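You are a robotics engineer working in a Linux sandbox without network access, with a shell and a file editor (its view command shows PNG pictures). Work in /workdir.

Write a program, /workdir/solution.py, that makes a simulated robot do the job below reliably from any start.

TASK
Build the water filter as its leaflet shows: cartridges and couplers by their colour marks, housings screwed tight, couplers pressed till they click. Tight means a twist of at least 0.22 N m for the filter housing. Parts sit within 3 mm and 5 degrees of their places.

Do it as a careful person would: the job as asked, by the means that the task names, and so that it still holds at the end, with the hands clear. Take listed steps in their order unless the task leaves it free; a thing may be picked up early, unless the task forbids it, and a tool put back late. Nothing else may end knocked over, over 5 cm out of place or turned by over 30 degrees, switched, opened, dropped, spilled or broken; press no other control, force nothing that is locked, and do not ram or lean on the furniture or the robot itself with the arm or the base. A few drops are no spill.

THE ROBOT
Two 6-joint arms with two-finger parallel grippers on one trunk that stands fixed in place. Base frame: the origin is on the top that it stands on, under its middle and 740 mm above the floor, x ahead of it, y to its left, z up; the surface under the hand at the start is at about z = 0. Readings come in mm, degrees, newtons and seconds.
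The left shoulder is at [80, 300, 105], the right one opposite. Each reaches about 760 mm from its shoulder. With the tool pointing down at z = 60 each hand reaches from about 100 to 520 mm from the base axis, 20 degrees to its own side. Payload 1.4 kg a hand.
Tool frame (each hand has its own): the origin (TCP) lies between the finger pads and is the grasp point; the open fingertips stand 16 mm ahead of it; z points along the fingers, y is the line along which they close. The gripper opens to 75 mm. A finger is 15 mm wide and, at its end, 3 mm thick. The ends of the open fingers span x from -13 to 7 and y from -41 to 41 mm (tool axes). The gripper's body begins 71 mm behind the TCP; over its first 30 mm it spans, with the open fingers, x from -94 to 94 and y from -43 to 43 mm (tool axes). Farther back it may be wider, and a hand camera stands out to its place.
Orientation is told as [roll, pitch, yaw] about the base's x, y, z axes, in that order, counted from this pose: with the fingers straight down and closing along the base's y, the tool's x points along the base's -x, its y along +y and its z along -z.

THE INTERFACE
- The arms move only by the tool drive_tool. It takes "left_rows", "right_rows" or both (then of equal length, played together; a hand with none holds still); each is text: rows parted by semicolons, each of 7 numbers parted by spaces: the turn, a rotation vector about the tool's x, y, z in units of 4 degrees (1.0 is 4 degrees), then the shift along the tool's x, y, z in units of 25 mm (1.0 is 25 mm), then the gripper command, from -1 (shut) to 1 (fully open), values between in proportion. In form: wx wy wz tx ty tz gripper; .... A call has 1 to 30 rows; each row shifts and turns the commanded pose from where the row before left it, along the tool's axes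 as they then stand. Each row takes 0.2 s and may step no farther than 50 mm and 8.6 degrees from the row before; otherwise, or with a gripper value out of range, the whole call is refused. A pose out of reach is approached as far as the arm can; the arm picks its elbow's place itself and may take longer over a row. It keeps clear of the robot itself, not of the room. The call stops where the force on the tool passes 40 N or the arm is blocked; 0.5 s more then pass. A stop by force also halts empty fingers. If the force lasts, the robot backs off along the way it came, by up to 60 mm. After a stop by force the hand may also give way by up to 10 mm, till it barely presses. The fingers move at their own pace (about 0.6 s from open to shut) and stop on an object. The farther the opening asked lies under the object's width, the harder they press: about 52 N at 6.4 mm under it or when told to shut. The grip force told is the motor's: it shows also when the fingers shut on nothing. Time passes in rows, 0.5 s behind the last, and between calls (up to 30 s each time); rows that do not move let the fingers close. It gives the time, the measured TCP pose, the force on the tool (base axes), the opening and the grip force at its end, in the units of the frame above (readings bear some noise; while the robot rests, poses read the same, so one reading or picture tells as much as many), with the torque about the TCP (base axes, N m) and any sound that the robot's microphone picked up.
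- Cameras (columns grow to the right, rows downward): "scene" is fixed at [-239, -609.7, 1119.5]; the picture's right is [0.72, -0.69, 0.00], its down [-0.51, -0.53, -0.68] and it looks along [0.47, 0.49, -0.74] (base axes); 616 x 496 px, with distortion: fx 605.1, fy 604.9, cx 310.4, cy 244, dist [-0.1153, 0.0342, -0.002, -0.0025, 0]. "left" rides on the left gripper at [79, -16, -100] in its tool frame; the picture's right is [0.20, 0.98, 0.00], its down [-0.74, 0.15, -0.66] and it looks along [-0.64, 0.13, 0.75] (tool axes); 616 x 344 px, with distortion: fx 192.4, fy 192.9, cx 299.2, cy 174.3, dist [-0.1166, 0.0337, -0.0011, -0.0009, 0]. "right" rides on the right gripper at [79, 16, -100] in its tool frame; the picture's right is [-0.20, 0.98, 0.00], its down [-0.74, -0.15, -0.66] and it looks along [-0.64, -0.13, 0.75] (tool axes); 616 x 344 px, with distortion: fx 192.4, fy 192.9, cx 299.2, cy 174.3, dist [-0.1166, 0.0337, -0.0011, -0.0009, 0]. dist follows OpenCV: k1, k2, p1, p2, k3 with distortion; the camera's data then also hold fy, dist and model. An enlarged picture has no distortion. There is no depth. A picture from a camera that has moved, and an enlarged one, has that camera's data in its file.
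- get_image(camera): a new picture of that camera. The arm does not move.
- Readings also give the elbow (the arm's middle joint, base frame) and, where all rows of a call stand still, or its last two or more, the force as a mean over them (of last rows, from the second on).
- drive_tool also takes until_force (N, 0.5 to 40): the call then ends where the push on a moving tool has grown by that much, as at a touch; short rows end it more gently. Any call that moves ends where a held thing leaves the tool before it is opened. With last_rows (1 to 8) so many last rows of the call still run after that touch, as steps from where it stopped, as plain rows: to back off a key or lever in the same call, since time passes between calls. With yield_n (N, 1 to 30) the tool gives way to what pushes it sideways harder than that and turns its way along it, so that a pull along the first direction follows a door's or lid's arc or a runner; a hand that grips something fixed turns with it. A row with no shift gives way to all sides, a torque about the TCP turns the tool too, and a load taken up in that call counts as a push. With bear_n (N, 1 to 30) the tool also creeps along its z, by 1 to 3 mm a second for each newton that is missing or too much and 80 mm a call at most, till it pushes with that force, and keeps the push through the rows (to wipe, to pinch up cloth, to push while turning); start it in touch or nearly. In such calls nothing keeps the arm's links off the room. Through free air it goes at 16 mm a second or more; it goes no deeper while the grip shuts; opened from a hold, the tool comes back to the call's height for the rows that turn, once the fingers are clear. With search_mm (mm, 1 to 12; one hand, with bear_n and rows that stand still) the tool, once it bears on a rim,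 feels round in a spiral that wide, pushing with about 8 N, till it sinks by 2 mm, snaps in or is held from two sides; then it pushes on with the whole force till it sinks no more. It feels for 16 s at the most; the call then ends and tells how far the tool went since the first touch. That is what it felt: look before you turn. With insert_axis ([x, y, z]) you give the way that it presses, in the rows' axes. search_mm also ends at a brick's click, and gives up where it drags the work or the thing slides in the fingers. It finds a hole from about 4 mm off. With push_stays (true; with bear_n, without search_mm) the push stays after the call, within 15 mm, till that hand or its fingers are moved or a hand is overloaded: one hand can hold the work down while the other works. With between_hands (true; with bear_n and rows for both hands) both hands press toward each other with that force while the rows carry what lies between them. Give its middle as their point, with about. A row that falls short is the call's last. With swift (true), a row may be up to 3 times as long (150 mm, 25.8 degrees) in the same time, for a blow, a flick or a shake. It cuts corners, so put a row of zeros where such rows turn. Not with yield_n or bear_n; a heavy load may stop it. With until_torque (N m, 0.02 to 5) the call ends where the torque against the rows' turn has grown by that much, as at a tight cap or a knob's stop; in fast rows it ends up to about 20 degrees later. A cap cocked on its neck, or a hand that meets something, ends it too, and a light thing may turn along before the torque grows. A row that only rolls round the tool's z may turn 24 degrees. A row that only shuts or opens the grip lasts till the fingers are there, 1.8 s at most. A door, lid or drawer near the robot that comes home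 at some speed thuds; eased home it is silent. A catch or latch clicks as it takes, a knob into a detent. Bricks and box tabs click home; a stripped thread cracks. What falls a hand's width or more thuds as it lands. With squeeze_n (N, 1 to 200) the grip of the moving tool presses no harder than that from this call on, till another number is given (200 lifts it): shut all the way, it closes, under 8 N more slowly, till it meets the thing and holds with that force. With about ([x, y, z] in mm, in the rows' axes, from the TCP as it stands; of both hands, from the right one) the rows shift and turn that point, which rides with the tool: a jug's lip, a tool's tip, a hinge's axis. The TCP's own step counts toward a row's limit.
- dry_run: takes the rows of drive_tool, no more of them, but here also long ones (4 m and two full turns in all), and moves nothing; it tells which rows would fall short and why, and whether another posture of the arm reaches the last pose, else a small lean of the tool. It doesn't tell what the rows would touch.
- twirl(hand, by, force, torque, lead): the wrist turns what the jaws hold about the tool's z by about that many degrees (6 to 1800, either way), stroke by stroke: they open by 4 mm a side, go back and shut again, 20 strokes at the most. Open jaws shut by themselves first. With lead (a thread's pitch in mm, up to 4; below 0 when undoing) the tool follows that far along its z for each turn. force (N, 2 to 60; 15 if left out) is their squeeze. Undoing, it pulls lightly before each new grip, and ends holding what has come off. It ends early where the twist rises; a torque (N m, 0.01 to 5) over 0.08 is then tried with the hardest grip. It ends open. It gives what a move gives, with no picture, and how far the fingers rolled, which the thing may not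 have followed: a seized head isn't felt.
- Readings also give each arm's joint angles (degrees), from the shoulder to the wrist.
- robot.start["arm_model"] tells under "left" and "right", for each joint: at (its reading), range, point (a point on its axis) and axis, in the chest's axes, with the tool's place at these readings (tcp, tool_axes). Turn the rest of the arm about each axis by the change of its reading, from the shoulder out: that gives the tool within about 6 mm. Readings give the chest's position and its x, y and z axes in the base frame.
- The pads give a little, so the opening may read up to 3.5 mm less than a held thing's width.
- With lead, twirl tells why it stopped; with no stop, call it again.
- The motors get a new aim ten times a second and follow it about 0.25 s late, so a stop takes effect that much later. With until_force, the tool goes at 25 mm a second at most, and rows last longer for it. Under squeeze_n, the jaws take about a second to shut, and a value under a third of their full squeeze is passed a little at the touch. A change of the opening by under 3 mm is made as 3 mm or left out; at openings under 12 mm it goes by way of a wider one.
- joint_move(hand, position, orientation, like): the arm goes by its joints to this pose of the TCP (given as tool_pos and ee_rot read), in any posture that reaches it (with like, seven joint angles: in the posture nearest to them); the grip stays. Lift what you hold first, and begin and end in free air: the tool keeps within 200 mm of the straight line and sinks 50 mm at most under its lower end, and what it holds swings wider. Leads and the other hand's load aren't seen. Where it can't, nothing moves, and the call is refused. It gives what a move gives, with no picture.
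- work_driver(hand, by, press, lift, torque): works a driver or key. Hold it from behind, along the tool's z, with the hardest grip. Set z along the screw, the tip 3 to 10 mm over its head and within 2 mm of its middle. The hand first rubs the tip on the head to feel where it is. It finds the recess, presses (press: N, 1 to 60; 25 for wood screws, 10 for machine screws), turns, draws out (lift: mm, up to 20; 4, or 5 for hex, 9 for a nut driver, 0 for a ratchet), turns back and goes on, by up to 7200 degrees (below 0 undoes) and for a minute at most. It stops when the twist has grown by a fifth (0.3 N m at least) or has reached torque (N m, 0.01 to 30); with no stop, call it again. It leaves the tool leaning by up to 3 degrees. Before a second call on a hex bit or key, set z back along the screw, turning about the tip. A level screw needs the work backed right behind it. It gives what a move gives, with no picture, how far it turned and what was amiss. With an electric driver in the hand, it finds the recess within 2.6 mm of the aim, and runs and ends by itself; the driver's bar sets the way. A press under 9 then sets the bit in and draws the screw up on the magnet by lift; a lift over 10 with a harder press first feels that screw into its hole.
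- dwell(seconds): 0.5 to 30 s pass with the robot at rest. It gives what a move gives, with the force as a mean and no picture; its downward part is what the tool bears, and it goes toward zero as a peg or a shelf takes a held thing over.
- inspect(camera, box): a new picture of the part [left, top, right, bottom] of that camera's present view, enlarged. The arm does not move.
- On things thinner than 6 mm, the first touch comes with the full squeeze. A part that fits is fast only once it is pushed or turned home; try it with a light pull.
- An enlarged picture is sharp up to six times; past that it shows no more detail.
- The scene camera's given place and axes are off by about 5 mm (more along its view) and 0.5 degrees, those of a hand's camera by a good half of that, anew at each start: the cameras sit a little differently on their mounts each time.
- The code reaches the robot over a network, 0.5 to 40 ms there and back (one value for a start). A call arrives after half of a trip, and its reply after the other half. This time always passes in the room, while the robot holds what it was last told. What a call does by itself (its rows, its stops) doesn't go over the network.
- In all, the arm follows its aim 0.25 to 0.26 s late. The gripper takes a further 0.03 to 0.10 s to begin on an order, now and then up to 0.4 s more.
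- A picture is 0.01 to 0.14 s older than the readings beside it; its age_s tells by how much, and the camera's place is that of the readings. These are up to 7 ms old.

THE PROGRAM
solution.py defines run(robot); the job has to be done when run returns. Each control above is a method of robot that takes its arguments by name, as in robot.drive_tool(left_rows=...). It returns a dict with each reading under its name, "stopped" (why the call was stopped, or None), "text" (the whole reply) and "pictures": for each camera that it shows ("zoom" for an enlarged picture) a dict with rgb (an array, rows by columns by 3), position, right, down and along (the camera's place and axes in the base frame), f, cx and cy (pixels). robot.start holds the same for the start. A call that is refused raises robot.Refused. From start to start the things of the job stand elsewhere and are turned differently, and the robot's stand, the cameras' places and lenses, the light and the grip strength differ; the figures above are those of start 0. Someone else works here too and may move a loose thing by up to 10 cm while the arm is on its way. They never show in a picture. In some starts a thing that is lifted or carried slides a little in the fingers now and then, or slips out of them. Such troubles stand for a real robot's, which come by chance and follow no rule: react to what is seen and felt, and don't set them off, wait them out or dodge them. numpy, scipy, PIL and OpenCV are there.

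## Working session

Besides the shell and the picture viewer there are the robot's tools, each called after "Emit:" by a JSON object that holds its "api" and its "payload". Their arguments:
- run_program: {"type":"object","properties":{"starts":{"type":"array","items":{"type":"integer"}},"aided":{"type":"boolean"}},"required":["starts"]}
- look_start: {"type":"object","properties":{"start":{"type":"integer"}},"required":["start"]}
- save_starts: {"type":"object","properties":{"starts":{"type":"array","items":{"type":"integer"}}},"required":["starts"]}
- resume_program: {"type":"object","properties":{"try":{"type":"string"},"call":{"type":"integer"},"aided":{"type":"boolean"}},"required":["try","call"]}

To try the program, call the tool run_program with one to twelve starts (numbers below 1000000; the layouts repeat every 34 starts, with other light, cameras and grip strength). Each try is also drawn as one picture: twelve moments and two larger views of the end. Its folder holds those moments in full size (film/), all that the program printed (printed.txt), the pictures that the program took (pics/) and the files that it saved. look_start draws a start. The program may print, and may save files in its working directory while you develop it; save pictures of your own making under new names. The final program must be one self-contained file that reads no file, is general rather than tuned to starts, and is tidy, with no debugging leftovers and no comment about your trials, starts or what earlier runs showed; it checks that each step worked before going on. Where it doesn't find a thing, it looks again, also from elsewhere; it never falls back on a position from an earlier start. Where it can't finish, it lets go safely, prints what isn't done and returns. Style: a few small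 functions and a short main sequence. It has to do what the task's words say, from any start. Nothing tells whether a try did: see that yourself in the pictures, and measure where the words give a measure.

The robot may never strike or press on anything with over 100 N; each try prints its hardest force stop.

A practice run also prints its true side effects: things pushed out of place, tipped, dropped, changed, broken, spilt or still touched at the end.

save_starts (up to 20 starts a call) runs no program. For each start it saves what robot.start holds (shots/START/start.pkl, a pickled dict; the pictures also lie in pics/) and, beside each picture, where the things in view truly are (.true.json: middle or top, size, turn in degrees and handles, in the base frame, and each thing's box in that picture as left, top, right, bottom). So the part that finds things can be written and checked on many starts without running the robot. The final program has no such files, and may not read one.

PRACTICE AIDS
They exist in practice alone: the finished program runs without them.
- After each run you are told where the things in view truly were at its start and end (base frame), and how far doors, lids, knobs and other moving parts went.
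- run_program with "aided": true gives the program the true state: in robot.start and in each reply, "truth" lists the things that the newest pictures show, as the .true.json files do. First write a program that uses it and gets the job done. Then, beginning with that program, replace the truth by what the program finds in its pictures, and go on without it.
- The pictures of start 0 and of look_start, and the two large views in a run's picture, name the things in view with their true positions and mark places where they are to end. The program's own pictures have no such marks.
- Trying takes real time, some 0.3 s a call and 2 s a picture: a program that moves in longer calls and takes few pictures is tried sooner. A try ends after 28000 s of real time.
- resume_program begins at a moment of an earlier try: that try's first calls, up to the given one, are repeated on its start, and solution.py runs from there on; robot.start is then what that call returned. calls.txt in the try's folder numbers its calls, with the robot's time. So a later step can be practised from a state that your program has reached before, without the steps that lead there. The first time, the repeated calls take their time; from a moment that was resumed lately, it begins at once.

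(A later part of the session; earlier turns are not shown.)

```bash
cd /workdir; cat src/1_geometry.py src/2_things.py; cat src/4_arm.py
```

```text
"""Builds the water filter: seal rings, cartridges, housings, couplers.

Things are found by fitting the outlines of simple solids to the pictures. The
arms are calibrated against the filter base, and every grasp and insertion is
aimed from a close look of the hand's own camera. Units: mm, degrees, N.
"""
import collections
import contextlib
import itertools
import re

import cv2
import numpy as np
from numpy.linalg import inv, norm
from scipy.optimize import least_squares
from scipy.spatial import ConvexHull
from scipy.spatial.distance import cdist
from scipy.spatial.transform import Rotation


class Trouble(Exception):
    """A step did not work out."""


# ---------------------------------------------------------------- geometry

def pose(axes, origin=(0, 0, 0)):
    T = np.eye(4)
    T[:3, :3], T[:3, 3] = axes, origin
    return T


def shift(x=0, y=0, z=0):
    return pose(np.eye(3), (x, y, z))


def turn(x=0, y=0, z=0):
    return pose(Rotation.from_rotvec((x, y, z), degrees=True).as_matrix())


def twist(v):
    return shift(*v[:3]) @ turn(*v[3:])


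def around(point, motion):
    return shift(*point) @ motion @ shift(*np.negative(point))


def apply(T, points):
    return np.asarray(points, float) @ T[:3, :3].T + T[:3, 3]


def unit(v):
    return v / np.maximum(norm(v, axis=-1, keepdims=True), 1e-9)


def gap(A, B):
    """Shift and rotation vector from pose A to pose B."""
    rotation = Rotation.from_matrix(B[:3, :3] @ A[:3, :3].T)
    return np.r_[B[:3, 3] - A[:3, 3], rotation.as_rotvec(degrees=True)]


def line(A, B, steps):
    """Poses from just after A to B."""
    return [around(A[:3, 3], twist(gap(A, B) * t)) @ A for t in np.arange(1, steps + 1) / steps]


def lean(A, B):
    """Angle between the z axes of two poses."""
    return np.degrees(np.arccos(np.clip(A[:3, 2] @ B[:3, 2], -1, 1)))


def aligned(T, like):
    """The pose T, turned about its z axis to be as near as can be to another."""
    return T @ turn(z=heading(inv(T) @ like))


def heading(T):
    return np.degrees(np.arctan2(T[1, 0], T[0, 0]))


def circle(count):
    angle = np.arange(count) * 2 * np.pi / count
    return np.c_[np.cos(angle), np.sin(angle), 0 * angle]


def spaced(a, b, spacing):
    count = int(np.clip(norm(b - a) / spacing, 1, 150))
    return a + np.outer((np.arange(count) + 0.5) / count, b - a)


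class Tube:
    """A cylinder along z, solid or hollow."""

    def __init__(self, z0, z1, outer, colour=None, inner=0, x=0, y=0):
        self.z0, self.z1, self.outer, self.inner, self.colour = z0, z1, outer, inner, colour
        self.at = np.array([x, y, 0.0])
        self.points = np.vstack([self.at + outer * circle(12) + (0, 0, z) for z in (z0, z1)])

    def silhouette(self, eye, spacing):
        """Rows of point, tangent and outward direction."""
        eye, rows = eye - self.at, []
        for radius, side in [(self.outer, 1), (self.inner, -1)][:1 + (self.inner > 0)]:
            out = circle(int(np.clip(2 * np.pi * radius / spacing, 10, 150)))
            for z, up in ((self.z0, -1), (self.z1, 1)):
                u = out[(side * (out @ eye - radius) > 0) != ((eye[2] - z) * up > 0)]
                rows.append(np.c_[self.at + radius * u + (0, 0, z), -u[:, 1], u[:, 0], u[:, 2], side * u + (0, 0, up)])
        for side in (-1, 1) if norm(eye[:2]) > self.outer else ():
            angle = np.arctan2(eye[1], eye[0]) + side * np.arccos(self.outer / norm(eye[:2]))
            u = np.array([np.cos(angle), np.sin(angle), 0])
            foot = self.at + self.outer * u
            points = spaced(foot + (0, 0, self.z0), foot + (0, 0, self.z1), spacing)
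            rows.append(np.c_[points, np.tile([0, 0, 1, *u], (len(points), 1))])
        return np.vstack(rows)

    def hides(self, points, eye, slack=0.3):
        p, d = points - self.at, eye - points + 1e-9
        ends = (self.z0 + slack - p[:, 2]) / d[:, 2], (self.z1 - slack - p[:, 2]) / d[:, 2]
        first, last = np.maximum(np.minimum(*ends), 0), np.minimum(np.maximum(*ends), 1)
        nearest = np.clip(-(p * d)[:, :2].sum(1) / (d * d)[:, :2].sum(1), first, last)
        a, b, c = (np.hypot(p[:, 0] + t * d[:, 0], p[:, 1] + t * d[:, 1]) for t in (nearest, first, last))
        return (first < last) & (a < self.outer - slack) & (np.maximum(b, c) > self.inner + slack)

    def distance(self, points):
        x, y, z = (points - self.at).T
        side, end = np.hypot(x, y) - self.outer, np.maximum(self.z0 - z, z - self.z1)
        return np.where((side > 0) & (end > 0), np.hypot(side, end), np.maximum(side, end))


class Glass(Tube):
    """A clear cylinder; only its sides show."""

    def silhouette(self, eye, spacing):
        rows = super().silhouette(eye, spacing)
        return rows[rows[:, 5] > 0.9]

    def hides(self, points, eye):
        return np.zeros(len(points), bool)


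class Hull:
    """A convex solid."""

    def __init__(self, points, colour=None):
        hull = ConvexHull(points)
        self.points, self.colour, self.facets = hull.points, colour, hull.equations
        self.planes = np.unique(hull.equations.round(5), axis=0)
        self.edges = np.array([(i, j, *np.delete(hull.simplices[i], k))
                               for (i, k), j in np.ndenumerate(hull.neighbors) if i < j])

    def silhouette(self, eye, spacing):
        front, rows = self.facets @ np.r_[eye, 1] > 0, [np.zeros((0, 9))]
        for i, j, a, b in self.edges[front[self.edges[:, 0]] != front[self.edges[:, 1]]]:
            a, b = self.points[[a, b]]
            points = spaced(a, b, spacing)
            out = self.facets[i, :3] + self.facets[j, :3]
            rows.append(np.c_[points, np.tile([*unit(b - a), *out], (len(points), 1))])
        return np.vstack(rows)

    def hides(self, points, eye, slack=0.3):
        rate = (eye - points) @ self.planes[:, :3].T + 1e-9
        t = -(points @ self.planes[:, :3].T + self.planes[:, 3] + slack) / rate
        return np.where(rate < 0, t, 0).max(1).clip(0) < np.where(rate > 0, t, 1).min(1).clip(None, 1)

    def distance(self, points):
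        return (points @ self.planes[:, :3].T + self.planes[:, 3]).max(1)


class Balls:
    """A cluster of balls, given as rows of x, y, z and radius."""

    def __init__(self, balls):
        self.centres, self.radii, self.colour = balls[:, :3], balls[:, 3], None
        self.points = np.vstack([self.centres + side * balls[:, 3:] for side in (-1, 1)])

    def hides(self, points, eye):
        ways, offsets = unit(points - eye), self.centres - eye
        along = np.minimum(ways @ offsets.T, norm(points - eye, axis=1)[:, None])
        return ((offsets ** 2).sum(1) - 2 * along * (ways @ offsets.T) + along ** 2 < self.radii ** 2).any(1)

    def distance(self, points):
        return (cdist(points, self.centres) - self.radii).min(1)


def box(xs, ys, zs, colour=None, bevel=0):
    corners = np.array(list(itertools.product(xs, ys, zs)), float)
    inward = np.sign(corners.mean(0) - corners) * bevel
    return Hull(np.vstack([corners + inward * keep for keep in 1 - np.eye(3)]) if bevel else corners, colour)


class Thing:
    """A rigid group of solids, with its pose once it is known."""

    spread = (30, 30, 1.5, 0.5, 0.5, 6)      # how far a fit may shift and turn it

    def __init__(self, name, solids, T=None):
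        self.name, self.solids, self.T = name, solids, T
        self.points = np.vstack([s.points for s in solids])
        self.middle = (self.points.min(0) + self.points.max(0)) / 2
        self.size = norm(self.points - self.middle, axis=1).max()

    def at(self, T):
        """A copy in another pose."""
        other = object.__new__(type(self))
        other.__dict__.update(self.__dict__, T=T)
        return other

    @property
    def centre(self):
        return apply(self.T, self.middle)

    @property
    def cloud(self):
        return apply(self.T, self.points)

    @property
    def bounds(self):
        return self.cloud.min(0) - 1, self.cloud.max(0) + 1

    def distance(self, points):
        local = apply(inv(self.T), points)
        return np.min([s.distance(local) for s in self.solids], axis=0)

    def hides(self, points, eye, colour=None):
        """Which lines from the points to the eye cross a solid (of that colour)?"""
        hidden = np.zeros(len(points), bool)
        near = norm(np.cross(unit(points - eye), self.centre - eye), axis=1) < self.size * 1.05
        if near.any():
            back = inv(self.T)
            local, eye = apply(back, points[near]), apply(back, eye)
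            for solid in self.solids:
                if colour in (None, solid.colour):
                    hidden[near] |= solid.hides(local, eye)
        return hidden


# -------------------------------------------------------------- the things

BOARD_TOP = 9
REST_TOP = 21
BASE_TOP = 40.5
NECKS = (0, -85, 85)                        # along the base
NIPPLES = {'blue': -148, 'red': 148}
RESTS = (-85, 0, 85)                        # of the rings, along the board
CARTRIDGES = ('white', 'black', 'orange')
KINDS = ('ring', 'cartridge', 'housing', 'coupler')        # in the order of the leaflet


class Part(Thing):
    """A loose round part; z runs from its lower end up its axis."""

    def __init__(self, kind, colour, solids, sure=0.4):
        super().__init__(f'{colour} {kind}', solids)
        self.kind, self.colour = kind, colour
        self.sure = sure        # the score from which a new find counts
        self.radius, self.length = self.points[:, 0].max(), self.points[:, 2].max()
        self.balls = np.array([(*s.outer * 0.8 * way[:2], z, s.outer * 0.25 + 1) for s in solids for way in circle(8)
                               for z in np.linspace(s.z0, s.z1, int((s.z1 - s.z0) / 25) + 2)[:-1]]
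                              + [(0, 0, self.length - 3, 8)])
        self.lost = True        # its place is not known, or no longer
        self.seat = None        # its pose on the base, once it sits there
        self.fast = False       # it is caught by its thread or its catch
        self.turned = 0         # how far it has been screwed down

    @property
    def upright(self):
        return self.T[2, 2] > 0.9

    @property
    def spread(self):
        return (30, 30, 3, 0.5, 0.5, 1) if self.upright else (30, 30, 3, 4, 4, 15)


def make_parts():
    rings = [Part('ring', 'black', [Tube(0.2, 2.8, 28.5, 'black', 25)]) for _ in NECKS]
    cartridges = [Part('cartridge', c, [Tube(0, 5.5, 19, c), Tube(5.5, 89.5, 18.5, c), Tube(89.5, 95, 19, c)],
                       0.47 if c == 'black' else 0.53) for c in CARTRIDGES]
    housings = [Part('housing', 'white', [Tube(0, 14, 28.4, 'white', 24.9), Glass(14, 98, 28, 'any'),
                                          Tube(98, 104, 28.6, 'white'), Tube(104, 110, 22.3, 'white'),
                                          Tube(110, 127.8, 18.6, 'white')]) for _ in NECKS]
    couplers = [Part('coupler', c, [Tube(0, 22, 12.3, c), Tube(22, 32, 11, 'grey'), Tube(35.4, 52.8, 5.3, 'brass')])
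                for c in NIPPLES]
    return rings + cartridges + housings + couplers


def make_base():
    """x runs from the blue nipple to the red one; z = 0 is the top face."""
    solids = [box((-168, 168), (-48, 48), (-27, 0), 'steel', 3)]
    for x in NECKS:
        solids += [Tube(0, 11.7, 24.3, 'white', 21, x), Tube(0, 18.5, 5.45, 'white', 0, x),
                   box((x - 22, x + 22), (-44, -34), (0, 0.2), 'mark')]
    for colour, x in NIPPLES.items():
        solids += [Tube(0, 3.7, 13, colour, 0, x), Tube(3.7, 22.7, 5.75, 'brass', 0, x)]
    return Thing('base', solids)


def make_board():
    """x runs along the board, y away from the robot."""
    corners = [(x * (410 - inset), y * (168 - inset), z) for x in (-1, 1) for y in (-1, 1)
               for z, inset in ((0, 3), (BOARD_TOP, 0))]       # the foot is lost in shadow
    return Thing('board', [Hull(corners, 'wood')])


def make_fittings():
    """The mat, the ring rests and the pegs, in the board's axes."""
    solids = [box((-176, 176), (-32, 82), (BOARD_TOP, 11))]
    solids += [box((x - 32, x + 32), (-117, -93), (BOARD_TOP, 23)) for x in RESTS]
    solids += [Tube(BOARD_TOP, 24, 5.5, None, 0, x, y) for x, y in ((-255, 10), (-255, -90), (-310, 110))]
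    return Thing('fittings', solids)


def make_leaflet():
    """It stands like a tent; its front edge lies along x."""
    return Thing('leaflet', [Hull([(x, y, z) for x in (-210, 210) for y, z in ((0, 0), (145.5, 263.5), (190, 0))], 'white')])


def make_stand():
    """The robot's trunk and the feet of its arms."""
    return Thing('stand', [Tube(0, 140, 72), Tube(140, 700, 60, None, 0, -35, 0)]
                 + [Tube(0, 150, 70, None, 0, 60, y) for y in (-300, 300)], np.eye(4))


# ---------------------------------------------------------- arms and cameras

LOW = np.array([-148, -88, 2, -88, 2, -118])
HIGH = np.array([173, 118, 175, 88, 178, 118])
FRICTION = np.array([0.45, 1.25, 1.1, 1.1, 1.0, 0.9])     # how far a moving joint trails its aim
SCATTER = np.array([0.12, 0.2, 0.2, 0.17, 0.13, 0.15])    # and how unsure that is
STIFFNESS = np.radians([80, 80, 80, 10, 10, 10])          # N m per degree
SUBSETS = np.array(list(itertools.product((0, 1), repeat=6))[1:])
ALOFT = np.array([-10, -5, 40, 30, 90, 0.0])              # in these an arm swings clear of everything
DOWN = np.diag([-1.0, 1, -1, 1])
OPEN, EMPTY = 75, 1.5                                     # openings of the fingers
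UPPER_ARM, WHOLE_ARM = 5, 16                              # how many balls fill them
FINGER = np.array([(4, 1, 14, 2), (-3, 1, 14, 2), (4, 2, 6, 3), (-10, 2, 6, 3), (3, 3, -4, 4), (-8, 3, -4, 4),
                   (-19, 2, -5, 4), (1, 4, -16, 7), (-12, 4, -16, 7), (-26, 3, -16, 6), (-2, 7, -32, 10),
                   (-20, 6, -32, 9), (-37, 4, -32, 7), (-5, 12, -52, 15), (-30, 10, -52, 14), (-55, 7, -52, 12),
                   (-80, 6, -62, 12)], float)                # balls: x, y, z, radius


def hinge(axis, angle):
    """Poses turned about a coordinate axis."""
    T, i, j = np.tile(np.eye(4), np.shape(angle) + (1, 1)), (axis + 1) % 3, (axis + 2) % 3
    T[..., i, i] = T[..., j, j] = np.cos(np.radians(angle))
    T[..., j, i] = np.sin(np.radians(angle))
    T[..., i, j] = -T[..., j, i]
    return T


def links(side, q):
    """Poses of the six links and the tool."""
    q = np.moveaxis(q, -1, 0)
    return list(itertools.accumulate([
        shift(60, 300 * side, 105) @ hinge(2, -side * q[0]), shift(20) @ hinge(1, q[1]), shift(z=264) @ hinge(1, q[2]),
        shift(-60, 0, 245) @ hinge(1, q[3]), shift(z=74) @ hinge(0, side * (90 - q[4])), hinge(2, -side * q[5]),
        shift(44, 0, 166)], np.matmul))


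def joints(side, T):
    """Joint angles for tool poses; NaN where there are none."""
    x, y, z, _ = np.moveaxis(T @ (-44, 0, -166, 1) - (60, 300 * side, 105, 0), -1, 0)
    swing = np.arctan2(y, x)
    R = hinge(2, -np.degrees(swing)) @ T
    pitch = np.arctan2(R[..., 0, 2], R[..., 2, 2])
    out, up, forearm = np.hypot(x, y) - 20 - 74 * np.sin(pitch), z - 74 * np.cos(pitch), np.hypot(60, 245)
< truncated lines 366-392 >
...g('fingers', [
        Hull([(x, side * (opening / 2 + y), z) for z, back, thick in sections[i:i + 2]
              for x, y in ((7, 0.2), (back, 0.2), (7, thick), (-5.7, thick))], 'dark' if i < 2 else None)
        for side in (-1, 1) for i in range(3)] + [box((-94, 7), (-45, 45), (-90, -62))], np.eye(4))


class Camera:
    """Takes enlarged pictures; fix turns the camera's reported place into its true one."""

    def __init__(self, robot, name):
        self.robot, self.name, self.lens = robot, name, robot.start['pictures'][name]
        self.size = np.array(self.lens['rgb'].shape[1::-1])
        self.T, self.fix, self.gain = camera_pose(self.lens), np.eye(4), colour_gain(self.lens['rgb'])

    def pixels(self, points, T=None):
        local = moved(inv(self.fix @ self.T if T is None else T), np.c_[points, np.zeros(len(points))])
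        flat = local[..., :2] / np.maximum(local[..., 2:3], 1)
        square = np.minimum((flat ** 2).sum(-1, keepdims=True), 4)
        k1, k2 = self.lens['dist'][:2]
        return flat * (1 + k1 * square + k2 * square ** 2) * self.lens['f'] + (self.lens['cx'], self.lens['cy'])

    def covers(self, points, T=None):
        pixels = self.pixels(points, T)
        return ((pixels > 4) & (pixels < self.size - 4)).all(-1)

    def look(self, points, margin, screens=()):
        """A view of the points and of a margin around them."""
        pixels = self.pixels((points[:, None] + margin * np.vstack([np.eye(3), -np.eye(3)])).reshape(-1, 3))
        low, high = np.clip([pixels.min(0), pixels.max(0)], 0, self.size)
        half = np.maximum(high - low, self.size / 6) / 2
        middle = np.clip((low + high) / 2, half, self.size - half)
        box = np.rint([*middle - half, *middle + half]).astype(int).tolist()
        picture = self.robot.inspect(camera=self.name, box=box)['pictures']['zoom']
        return View(np.float32(picture['rgb'] * self.gain), picture['f'], (picture['cx'], picture['cy']),
                    self.fix @ camera_pose(picture), screens)


class Arm:
    """One arm. Joint angles are as read; poses are true ones, as far as it is calibrated."""

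    def __init__(self, robot, name, side):
        self.robot, self.name, self.side, self.camera = robot, name, side, Camera(robot, name)
        self.errors = np.zeros((4, 6))              # of the mount, the joints, their backlash, the flange
        self.lens = np.eye(4)                       # error of the camera's place on the hand
        self.lag = np.array([-FRICTION, FRICTION])  # when moving down, and up
        self.work = None                            # the part that the hand went to last
        self.aim, self.width = joints(side, self.read(robot.start)), OPEN
        self.q, self.play = self.aim, np.zeros(6)
        self.held, self.hold = None, None           # a part, and its pose in the tool's axes
        self.grasp, self.source = None, None        # how it was meant to be held, and the pose it was taken from
        self.parked, self.awkward = False, []       # the latter: joint angles at which something went wrong
        self.mount = inv(self.read(robot.start)) @ self.camera.T
        self.palm = np.array([(x, y, -84, 17) for x in (-80, -55, -30, -5) for y in (-30, 0, 30)]
                             + [(-44, 0, z, 36) for z in (-112, -138)] + [(-44, 0, -166, 44)]
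                             + [(x, -side * x / 5.3, -122, 15) for x in (5, 30, 55)] + [(85, -16 * side, -112, 23)], float)
        self.note(robot.start)

    def read(self, reply):
        axes = Rotation.from_euler('xyz', reply[f'{self.name}_ee_rot'], degrees=True).as_matrix()
        return pose(axes, reply[f'{self.name}_tool_pos']) @ DOWN

    def note(self, reply):
        reading = self.read(reply)
        rounded, exact = np.delete(reply[f'{self.name}_joint angles'], 2), joints(self.side, reading)
        before, self.q = self.q, exact if norm(exact - rounded) < 1 else rounded
        self.reply, self.opening = reply, reply[f'{self.name}_opening']
        if self.work and self.work.kind == 'coupler' and re.search('heard:.*(snap|click)', reply['text']):
            self.work.fast = True
        for sign in ((self.q - before) / 0.2, 2 * (self.aim - self.q) / FRICTION):
            self.play = np.where(abs(sign) > 1, np.sign(sign), self.play)       # the side that the backlash is on
        self.T = self.pose(self.q, self.play)
        self.camera.T, self.camera.fix = reading @ self.mount, self.T @ self.lens @ inv(reading)

    def foot(self, error):
        return around((60, 300 * self.side, 105), twist(error))

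    def pose(self, q, play=0, errors=None):
        mount, offsets, backlash, flange = self.errors if errors is None else errors
        return self.foot(mount) @ links(self.side, q + offsets + backlash * play)[-1] @ twist(flange)

    def solve(self, T, play=0):
        mount, offsets, backlash, flange = self.errors
        return joints(self.side, inv(self.foot(mount)) @ T @ inv(twist(flange))) - offsets - backlash * play

    def adjust(self, samples, seen):
        """Fits the errors to views (joints, play, pose from the hand) of a known pose; gives the misfit."""
        usual = np.array([(12, 12, 6, 1.5, 1.5, 2), [3] * 6, [0.3] * 6, (5, 5, 5, 2, 2, 2)])

        def misfit(x):
            gaps = [gap(self.pose(q, play, x.reshape(4, 6) * usual) @ self.lens @ T, seen) for q, play, T in samples]
            return np.r_[np.ravel(gaps * np.array([1, 1, 1, 4, 4, 4])), x]

        result = least_squares(misfit, (self.errors / usual).ravel(), loss='soft_l1', f_scale=2)
        self.errors = result.x.reshape(4, 6) * usual
        self.note(self.reply)
        return np.median(norm(result.fun[:-24].reshape(-1, 6)[:, :3], axis=1))

    def finger_offset(self):
        """Where the hand's camera sees the fingers, from where they should be."""
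        fingers = make_fingers(self.opening)
        view = self.camera.look(apply(self.T, fingers.points[fingers.points[:, 2] > -20]), 14).within(self.T)
        view.screens = []
        return fit(view, fingers, (3, 3, 3, 0.1, 0.1, 0.1), (), (28, 20, 14, 10, 7, 5, 3, 3), 0.1)[0].T[:3, 3]

    def balls(self, q, opening, loaded=False):
        """Balls that fill the arm and its hand, and with loaded what that holds."""
        upper, fore, wrist = self.foot(self.errors[0]) @ np.array(links(self.side, q + self.errors[1])[1:4])
        load = [moved(self.hold, self.held.balls)] if loaded and self.held else []
        return np.concatenate([
            moved(self.pose(q), np.vstack([finger_balls(opening), self.palm, *load])),
            moved(wrist, np.array([(0, 0, 0, 46), (0, 0, 37, 42), (-35, 0, 74, 35), (-67, 0, 74, 35)])),
            moved(fore, np.array([(-15, 0, 0, 55)] + [(-60, 0, z, 40) for z in range(20, 221, 40)])),
            moved(upper, np.array([(0, 0, z, 48) for z in range(48, 241, 48)]))], -2)

    @property
    def body(self):
        return Thing(f'{self.name} arm', [Balls(self.balls(self.q, self.opening))], np.eye(4))

    def look(self, points, margin):
        self.note(self.robot.dwell(seconds=0.5))
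        return self.camera.look(points, margin, [make_fingers(self.opening).at(self.T)])

    def rows(self, aims):
        """The rows that lead through these joint aims, and the aim after each."""
        path = [self.aim]
        for aim in np.clip(aims, LOW, HIGH):
            step = gap(*links(self.side, np.array([path[-1], aim]))[-1])
            path += list(np.linspace(path[-1], aim, int(max(norm(step[:3]) / 44, norm(step[3:]) / 7.6)) + 2)[1:])
        poses = links(self.side, np.array(path))[-1]
        steps = [gap(np.eye(4), step) for step in inv(poses[:-1]) @ poses[1:]]
        grip = 2 * self.width / OPEN - 1
        return [' '.join(f'{v:.4f}' for v in (*s[3:] / 4, *s[:3] / 25, grip)) for s in steps], path[1:]

    def send(self, aims, give=5, **options):
        """Plays the aims; gives why it was stopped, if it was. A joint may give way by so many degrees."""
        rows, path = self.rows(aims)
        for i in range(0, len(rows), 30):
            reply = self.robot.drive_tool(**{f'{self.name}_rows': ';'.join(rows[i:i + 30])}, **options)
            self.aim = path[i:i + 30][-1]
            self.note(reply)
            if stopped := reply['stopped']:
                self.aim = self.q
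                if 'left the tool' in stopped and not self.held:        # it was only brushed, or is fixed
                    rest = path[i + int(re.search(r'\d+|$', stopped)[0] or 1):]
                    return self.send(rest, give, **options) if rest else None
                return stopped
            if abs(self.aim - self.q).max() > give:
                self.awkward.append(self.q)
                self.jump(self.q)
                return 'it fell short'

    def jump(self, q):
        """Goes by the joints; this also makes the robot's aim known again."""
        T = links(self.side, q)[-1] @ DOWN
        angles = Rotation.from_matrix(T[:3, :3]).as_euler('xyz', degrees=True)
        self.aim = q
        self.note(self.robot.joint_move(hand=self.name, position=T[:3, 3].tolist(), orientation=angles.tolist(),
                                        like=np.insert(q, 2, 0).tolist()))

    def resync(self):
        """The robot's aim drifts a little over many rows; this sets it anew."""
        with contextlib.suppress(self.robot.Refused):
            self.jump(self.aim)

    def rise(self):
        """Lifts the hand from where it starts to above the things."""
        goal = around(self.T[:3, 3], turn(y=-22)) @ self.T
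        self.send(self.solve(np.array(line(self.T, shift(z=120) @ goal, 8))))
        self.resync()

    def follow(self, path, **options):
        """Runs along joint angles, each joint led by as much as friction holds it back."""
        reached, lead, aims = self.q, self.aim - self.q, []
        for q in path:
            moving = abs(q - reached) > 0.05
            lead = np.where(moving, np.where(q > reached, self.lag[1], self.lag[0]), lead)
            reached = np.where(moving, q, reached)
            aims.append(reached + lead)
        return self.send(aims, **options)

    def sweep(self, path):
        """A quick move through free air."""
        poses = self.pose(path)
        steps = np.array([gap(a, b) for a, b in zip(poses, poses[1:])])
        clock = np.r_[0, np.cumsum(np.maximum(norm(steps[:, :3], axis=1) / 32, norm(steps[:, 3:], axis=1) / 6))]
        times = clock[-1] * np.sin(np.linspace(0, np.pi / 2, int(clock[-1] * 1.3) + 4)[1:]) ** 1.5
        self.check(self.follow(np.array([np.interp(times, clock, angles) for angles in path.T]).T, give=10))
        self.resync()

    def swing(self, q):
        """Turns about the shoulder with the arm drawn in."""
        corners = np.array([self.q, (self.q[0], *ALOFT[1:]), (q[0], *ALOFT[1:]), q])
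        self.sweep(np.linspace(corners[:-1], corners[1:], 10, axis=1).reshape(-1, 6))

    def glide(self, T, step=12, **options):
        """A straight move that slows down at its end; gives why it was stopped."""
        way = gap(self.T, T)
        count = int(max(norm(way[:3]), 4 * norm(way[3:])) / step * 1.4) + 3
        poses = [around(self.T[:3, 3], twist(way * t)) @ self.T for t in np.sin(np.linspace(0, np.pi / 2, count + 1)[1:])]
        path = self.solve(np.array(poses), np.sign(self.solve(T) - self.q))
        if leeway(path).min() < 0:
            raise Trouble(f'out of reach of the {self.name} arm')
        return self.follow(path, **options)

    def settle(self, T, within=0.8, point=(0, 0, 0), tries=8, height=0.35):
        """Brings the tool to a pose, and above all a point that rides with it; gives how far off it was.

        An error in height counts with that weight. Joints stick and slip, so each try
        moves only those that do more good than harm."""
        def miss(A):
            return gap(A @ shift(*point), T @ shift(*point)) * (1, 1, height, 0.45, 0.45, 0.3)

        if (before := norm(miss(self.T))) > 6:
            self.check(self.glide(T))
            self.relax()
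        lag, least = self.lag.copy(), np.inf
        for _ in range(tries):
            if (least := min(least, norm(error := miss(self.T)))) < within:
                break
            if norm(error) > least + 4:         # it touches something, which spoils the joints' lags
                self.lag = lag
                self.check(self.glide(T))
                self.relax()
                break
            J = np.array([error - miss(A) for A in self.pose(self.q + np.eye(6), self.play)]).T
            steps = np.linalg.pinv(J * SUBSETS[:, None]) @ error
            costs = ((steps @ J.T - error) ** 2).sum(1) + SUBSETS @ ((J * SCATTER) ** 2).sum(0)
            self.nudge(steps[costs.argmin()] * SUBSETS[costs.argmin()])
        return before

    def nudge(self, step):
        """Turns joints by a little, with a run-up, and learns how far they trail their aims."""
        moving, up, joint, goal = step != 0, (step > 0).astype(int), np.arange(6), self.q + step
        rest = goal + self.lag.mean(0)
        run_up = np.where(moving & (abs(step) < 0.5), goal - 0.5 * np.sign(step) + self.lag[1 - up, joint], rest - step)
        aim = np.where(moving, goal + self.lag[up, joint], rest)
        self.check(self.send([run_up, *np.linspace(run_up, aim, 4), aim, rest]))
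        self.lag[up, joint] += moving * (goal - self.q - 0.5 * np.clip(goal - self.q, -0.6, 0.6))
        self.lag = np.clip(self.lag, np.outer((-3, -0.3), FRICTION), np.outer((0.3, 3), FRICTION))

    def relax(self):
        """Stays where it is, without pushing."""
        self.send(np.linspace(self.aim, self.q + self.lag.mean(0), 3)[1:], give=20)

    def yielding(self, q):
        """How far each joint gives way to an upward push of 1 N on the tool."""
        return np.degrees((self.pose(q + 0.01 * np.eye(6)) - self.pose(q))[:, 2, 3] / 10) / STIFFNESS

    def felt(self, reading):
        return np.array(self.reply[f'{self.name}_{reading}'])

    def tipped(self, q, height):
        """Joint angles that raise the tool by the shoulder alone, which keeps it from wandering aside."""
        step = np.eye(6)[1]
        return q + step * height / (self.pose(q + step) - self.pose(q))[2, 3]

    def above(self, T, height):
        return self.pose(self.tipped(self.solve(T), height))

    def dip(self, depth, **options):
        return self.follow(np.linspace(self.q, self.tipped(self.q, -depth), int(abs(depth) / 2) + 3)[1:], **options)

    def withdraw(self, T):
        """Goes straight toward a pose, as well as the joints allow."""
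        path = np.clip(self.solve(np.array(line(self.T, T, 8))), LOW + 1, HIGH - 1)
        self.check(self.follow(path[leeway(path) > 0]))

    def check(self, stopped):
        if stopped:
            raise Trouble(f'the {self.name} arm was stopped: {stopped}')

    def grip(self, width, squeeze=200):
        self.width = width
        self.send([self.aim] * 3, squeeze_n=squeeze)
```

```bash
cd /workdir; sed -n 38,75p src/4_arm.py; cat src/3_vision.py
```

```text
    """Joint angles for tool poses; NaN where there are none."""
    x, y, z, _ = np.moveaxis(T @ (-44, 0, -166, 1) - (60, 300 * side, 105, 0), -1, 0)
    swing = np.arctan2(y, x)
    R = hinge(2, -np.degrees(swing)) @ T
    pitch = np.arctan2(R[..., 0, 2], R[..., 2, 2])
    out, up, forearm = np.hypot(x, y) - 20 - 74 * np.sin(pitch), z - 74 * np.cos(pitch), np.hypot(60, 245)
    cosine = (out ** 2 + up ** 2 - 264 ** 2 - forearm ** 2) / (2 * 264 * forearm)
    bend = np.arccos(np.where(abs(cosine) < 1, cosine, np.nan))
    shoulder = np.arctan2(out, up) - np.arctan2(forearm * np.sin(bend), 264 + forearm * np.cos(bend))
    elbow = bend + np.arctan2(60, 245)
    return np.degrees(np.stack([-side * swing, shoulder, elbow, (pitch - shoulder - elbow + np.pi) % (2 * np.pi) - np.pi,
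                                np.pi / 2 + side * np.arcsin(R[..., 1, 2].clip(-1, 1)),
                                -side * np.arctan2(R[..., 1, 0], R[..., 1, 1])], -1))


def leeway(q):
    """Degrees left to the nearest joint limit or a stretched elbow; negative out of reach."""
    return np.nan_to_num(np.minimum(np.minimum(q - LOW, HIGH - q).min(-1), (q[..., 2] - 24) / 2), nan=-1)


def moved(T, balls):
    """Balls (x, y, z, radius) carried by one pose or by many."""
    centres = balls[:, :3] @ np.swapaxes(T[..., :3, :3], -1, -2) + T[..., None, :3, 3]
    return np.concatenate([centres, np.broadcast_to(balls[:, 3:], centres[..., :1].shape)], -1)


def finger_balls(opening):
    return np.vstack([(FINGER + (0, opening / 2, 0, 0)) * (1, side, 1, 1) for side in (-1, 1)])


def make_fingers(opening):
    sections = ((16, -5.7, 2.3), (-10, -25.5, 6.4), (-45, -49, 20.6), (-58, -94, 27))       # z, x, thickness
    return Thing('fingers', [
        Hull([(x, side * (opening / 2 + y), z) for z, back, thick in sections[i:i + 2]
              for x, y in ((7, 0.2), (back, 0.2), (7, thick), (-5.7, thick))], 'dark' if i < 2 else None)
        for side in (-1, 1) for i in range(3)] + [box((-94, 7), (-45, 45), (-90, -62))], np.eye(4))


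# ------------------------------------------------------------------ vision

WOOD = np.array([170.0, 140.0, 96.0])
HUES = {'white': ((.345, .335, .32), .06), 'grey': ((.34, .33, .33), .05), 'wood': ((.42, .345, .235), .065),
        'orange': ((.59, .35, .06), .14), 'brass': ((.55, .385, .065), .14), 'red': ((.72, .15, .13), .22),
        'blue': ((.10, .28, .62), .16), 'steel': ((.25, .335, .415), .08)}
SHADES = {'black': (65, 1.2, 25), 'dark': (115, 2.5, 45)}
PLAIN = {'any': 0.6, 'white': 0.6, 'grey': 0.4, 'black': 0.3}       # what an edge counts without its colour


def soft_step(x):
    return 0.5 + 0.5 * np.tanh(x)


def likeness(colour, rgb):
    """How much pixels look like a colour, from 0 to 1."""
    if colour == 'any':
        return np.zeros(rgb.shape[:-1], np.float32)
    if colour == 'mark':
        return 1 - likeness('steel', rgb)
    bright = rgb.mean(-1)
    if colour in SHADES:
        level, purity, softness = SHADES[colour]
        return soft_step((level - bright - purity * np.ptp(rgb, axis=-1)) / softness)
    hue, tolerance = HUES[colour]
    off = norm(rgb / (3 * bright[..., None] + 1) - np.float32(hue), axis=-1)
    level = np.clip((bright - 45) / 170, 0, 1) if colour == 'white' else soft_step((bright - 35) / 12)
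    return soft_step((tolerance - off) / (0.4 * tolerance)) * level


def colour_gain(rgb):
    """Factors that bring the board in a picture to its usual colour."""
    pixels = rgb.reshape(-1, 3).astype(np.float32)
    r, g, b = np.log(pixels + 6).T
    wooden = (r - b > 0.35) & (r - b < 0.9) & (r - g > 0.05) & (g - b > 0.2) & (pixels[:, 0] > 70)
    return WOOD / np.median(pixels[wooden], axis=0) if wooden.mean() > 0.02 else np.ones(3)


def camera_pose(picture):
    axes = np.c_[picture['right'], picture['down'], picture['along']]
    return pose(Rotation.from_matrix(axes).as_matrix(), picture['position'])


class View:
    """A picture without distortion, its camera's pose, and what stands in front."""

    def __init__(self, rgb, f, centre, T, screens=()):
        self.rgb, self.f, self.middle, self.T, self.screens = rgb, f, np.array(centre), T, list(screens)
        self.eye, self.maps = T[:3, 3], {}

    def project(self, points):
        local = (points - self.eye) @ self.T[:3, :3]
        return local[..., :2] / np.maximum(local[..., 2:], 1) * self.f + self.middle

    def ray(self, pixel):
        return self.T[:3, :3] @ np.r_[(pixel - self.middle) / self.f, 1]

    def sample(self, points, picture=None):
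        """What the view, or a picture made from it, has at some points."""
        pixels = np.float32(self.project(points))[None]
        return cv2.remap(self.rgb if picture is None else picture, pixels, None, cv2.INTER_LINEAR)[0]

    def shows(self, pixels, border=3):
        return ((pixels > border) & (pixels < np.array(self.rgb.shape[1::-1]) - 1 - border)).all(-1)

    def scale(self, point):
        """mm per pixel at a point."""
        return max((point - self.eye) @ self.T[:3, 2], 30) / self.f

    def within(self, T):
        """The same view, told in the axes of a pose."""
        return View(self.rgb, self.f, self.middle, inv(T) @ self.T, [s.at(inv(T) @ s.T) for s in self.screens])

    def shrunk(self, factor):
        if factor > 0.9:
            return self
        rgb = cv2.resize(self.rgb, None, fx=factor, fy=factor, interpolation=cv2.INTER_AREA)
        return View(rgb, self.f * factor, (self.middle + 0.5) * factor - 0.5, self.T, self.screens)

    def edge_maps(self, colour):
        """For 16 outward directions, how well each pixel suits an outline of that colour."""
        if colour not in self.maps:
            like = cv2.GaussianBlur(likeness(colour, self.rgb), (0, 0), 0.7)
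            dy, dx = np.gradient(like)
            size = np.hypot(dx, dy) + 1e-6
            maps = [np.maximum(-(dx * c + dy * s) / size, 0) ** 6 * size / (size + 0.05) for c, s, _ in circle(16)]
            self.maps[colour] = np.array([cv2.GaussianBlur(cv2.dilate(m.astype('f4'), np.ones((3, 3))), (0, 0), 0.8)
                                          for m in maps])
        return self.maps[colour]


def outline(view, thing, others=(), step=4):
    """The visible outline (points, pixels, outward normals, colours), and how many points are hidden."""
    eye = apply(inv(thing.T), view.eye)
    solids = [s for s in thing.solids if s.colour]
    rows = [s.silhouette(eye, step * norm(eye - s.points.mean(0)) / view.f) for s in solids]
    colours = np.repeat([s.colour for s in solids], [len(r) for r in rows])
    rows, axes = np.vstack(rows), thing.T[:3, :3].T
    points, along, out = apply(thing.T, rows[:, :3]), rows[:, 3:6] @ axes, rows[:, 6:] @ axes
    out = unit(np.cross(along, points - view.eye)) * np.sign((np.cross(along, points - view.eye) * out).sum(1))[:, None]
    pixels = view.project(points)
    normals = unit(view.project(points + 0.01 * along) - pixels)[:, ::-1] * (1, -1)
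    normals *= np.sign(((view.project(points + 0.01 * out) - pixels) * normals).sum(1))[:, None]
    own = ~thing.hides(points, view.eye)
    behind = view.eye + 4 * (points + out * max(0.8, 1.5 * view.scale(thing.centre)) - view.eye)
    for colour in set(colours):
        same = own & (colours == colour)
        own[same] = ~thing.hides(behind[same], view.eye, colour)
    keep = own & view.shows(pixels) & ((points - view.eye) @ view.T[:3, 2] > 20)
    for other in others:
        if other.name != 'board':
            keep[keep] = ~other.hides(points[keep], view.eye)
    return points[keep], pixels[keep], normals[keep], colours[keep], own.sum() - keep.sum()



def match_edges(view, pixels, normals, colours, reach):
    """For each outline pixel: how far off the likeliest edge lies, and its strength."""
    steps = np.arange(-reach - 3, reach + 4)
    probe = pixels[:, None] + normals[:, None] * steps[:, None]
    across = normals[:, None, ::-1] * (1, -1)
    strips = np.array([cv2.remap(view.rgb, np.float32(probe + k * across), None, cv2.INTER_LINEAR,
                                 borderMode=cv2.BORDER_REPLICATE) for k in (-2, -1, 0, 1, 2)])
    rgb = strips.mean(0)
    slope, like = norm(np.gradient(rgb, axis=1), axis=2), np.zeros(rgb.shape[:2])
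    askew = norm(strips[3:].mean(0) - strips[:2].mean(0), axis=2)[:, 3:-3] / 3
    for colour in set(colours):
        like[colours == colour] = likeness(colour, rgb[colours == colour])
    before, here, after = slope[:, 2:-4], slope[:, 3:-3], slope[:, 4:-2]
    inside, outside = like[:, 1:-5], like[:, 5:-1]
    suits = np.clip(3 * (inside - outside) / (inside + 0.2), [[PLAIN.get(colour, 0)] for colour in colours], 1)
    strength = suits * here ** 2 / (here ** 2 + (3 * askew) ** 2 + 9) * (here >= np.maximum(before, after))
    best = np.arange(len(pixels)), (strength * np.exp(-0.5 * (steps[3:-3] / reach) ** 2)).argmax(1)
    bend = before[best] - 2 * here[best] + after[best] - 1e-6
    return steps[3:-3][best[1]] + np.clip(0.5 * (before - after)[best] / bend, -0.5, 0.5), strength[best]



def full_marks(thing, colours, hidden):
    return np.where(colours == 'any', 0.3, 1).sum() + (0.1 if thing.name == 'base' else 0.4) * hidden


def filling(view, part):
    """How much a part's body has its colour in a view, from 0 to 1."""
    body = max(part.solids, key=lambda solid: solid.z1 - solid.z0)
    points = np.vstack([body.outer / 2 * circle(6) + (0, 0, z) for z in np.linspace(body.z0, body.z1, 8)[1:-1]])
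    return likeness(body.colour, view.sample(apply(part.T, points))).mean()


def fit(view, thing, spread, others=(), reaches=(6, 4, 3, 2, 2), pixel=0.45):
    """Refines a thing's pose within a spread (x, y, z, three turns); gives it and a score from 0 to 1.

    The edges are looked for within so many pixels, each of at least so many mm."""
    x, centre, start, prior = np.zeros(6), thing.centre, thing.T, 1 / np.square(np.array(spread, float))
    view = view.shrunk(view.scale(centre) / pixel)
    for reach in reaches:
        points, pixels, normals, colours, hidden = outline(view, thing, [*others, *view.screens])
        if len(points) < 12:
            return thing, 0
        offsets, strength = match_edges(view, pixels, normals, colours, reach)
        local = apply(inv(thing.T), points)
        for _ in range(3):
            points = apply(thing.T, local)
            now = view.project(points)
            errors = ((now - pixels) * normals).sum(1) - offsets
            depth = (points - view.eye) @ view.T[:3, 2]
            slope = np.c_[normals * view.f, -((now - view.middle) * normals).sum(1)] / depth[:, None] @ view.T[:3, :3].T
            J = np.c_[slope, np.radians(np.cross(points - thing.centre, slope))]
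            weights = strength / (1 + (2 * errors / reach) ** 2) ** 2
            x -= np.linalg.solve(J.T * weights @ J + np.diag(prior), J.T @ (weights * errors) + prior * x)
            thing = thing.at(around(centre, twist(x)) @ start)
    return thing, (strength * np.exp(-0.5 * (errors / 1.2) ** 2)).sum() / (full_marks(thing, colours, hidden) + 15)


def slide(view, thing, reach, others=()):
    """Slides a thing by up to reach to where its outline suits best; gives the score and the thing."""
    _, pixels, normals, colours, hidden = outline(view, thing, others, max(2, thing.size / view.scale(thing.centre) / 14))
    if len(pixels) < 10:
        return 0, thing
    span = int(reach / view.scale(thing.centre)) + 1
    steps = np.arange(-span, span + 1)
    height, width = view.rgb.shape[:2]
    columns = np.clip(np.rint(pixels[:, :1]).astype(int) + steps, 0, width - 1)
    rows = np.clip(np.rint(pixels[:, 1:]).astype(int) + steps, 0, height - 1)
    ways = np.rint(np.arctan2(normals[:, 1], normals[:, 0]) * 8 / np.pi).astype(int) % 16
    votes = sum(view.edge_maps(c)[w].take(r, 0).take(k, 1) for c, w, r, k in zip(colours, ways, rows, columns))
    row, column = np.unravel_index(votes.argmax(), votes.shape)
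    ray = view.ray(view.project(thing.centre) + steps[[column, row]])
    stiff = ray * (1, 1, (reach / 10) ** 2)         # the longer the slide, the more level
    place = view.eye + ray * (stiff @ (thing.centre - view.eye)) / (stiff @ ray)
    return votes.max() / (full_marks(thing, colours, hidden) + 8), thing.at(shift(*place - thing.centre) @ thing.T)


def best_slides(view, guesses, reach, others=(), pixel=2.0):
    coarse = view.shrunk(np.median([view.scale(g.centre) for g in guesses]) / pixel)
    return sorted((slide(coarse, g, reach, others) for g in guesses), key=lambda found: -found[0])


def search(view, guesses, reach, others=(), tries=4, spread=None):
    """The best fit that starts from any of the guesses; gives the thing and its score."""
    pixel = np.clip(guesses[0].size / 35, 0.9, 2.5)
    starts = best_slides(view, guesses, reach, [*others, *view.screens] if len(guesses) < 10 else (), pixel)[:tries]
    fits = []
    for thing in [thing for _, thing in starts] + guesses[:len(guesses) < 10]:
        free = spread or thing.spread
        fits.append(fit(view, fit(view, thing, free, others, (7, 5, 4, 3), pixel / 1.5)[0], free, others))
    return max(fits, key=lambda found: found[1])


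def along_sight(T, eye, rise):
    """A pose that looks the same from the eye, but lies higher."""
    ray = T[:3, 3] - eye
    return shift(*ray * rise / ray[2]) @ T


def standing(part, x, y, floor):
    return part.at(shift(x, y, floor))


def lying(part, x, y, floor, angle):
    return part.at(shift(x, y, floor + part.radius) @ turn(z=angle) @ turn(y=90) @ shift(z=-part.length / 2))
```

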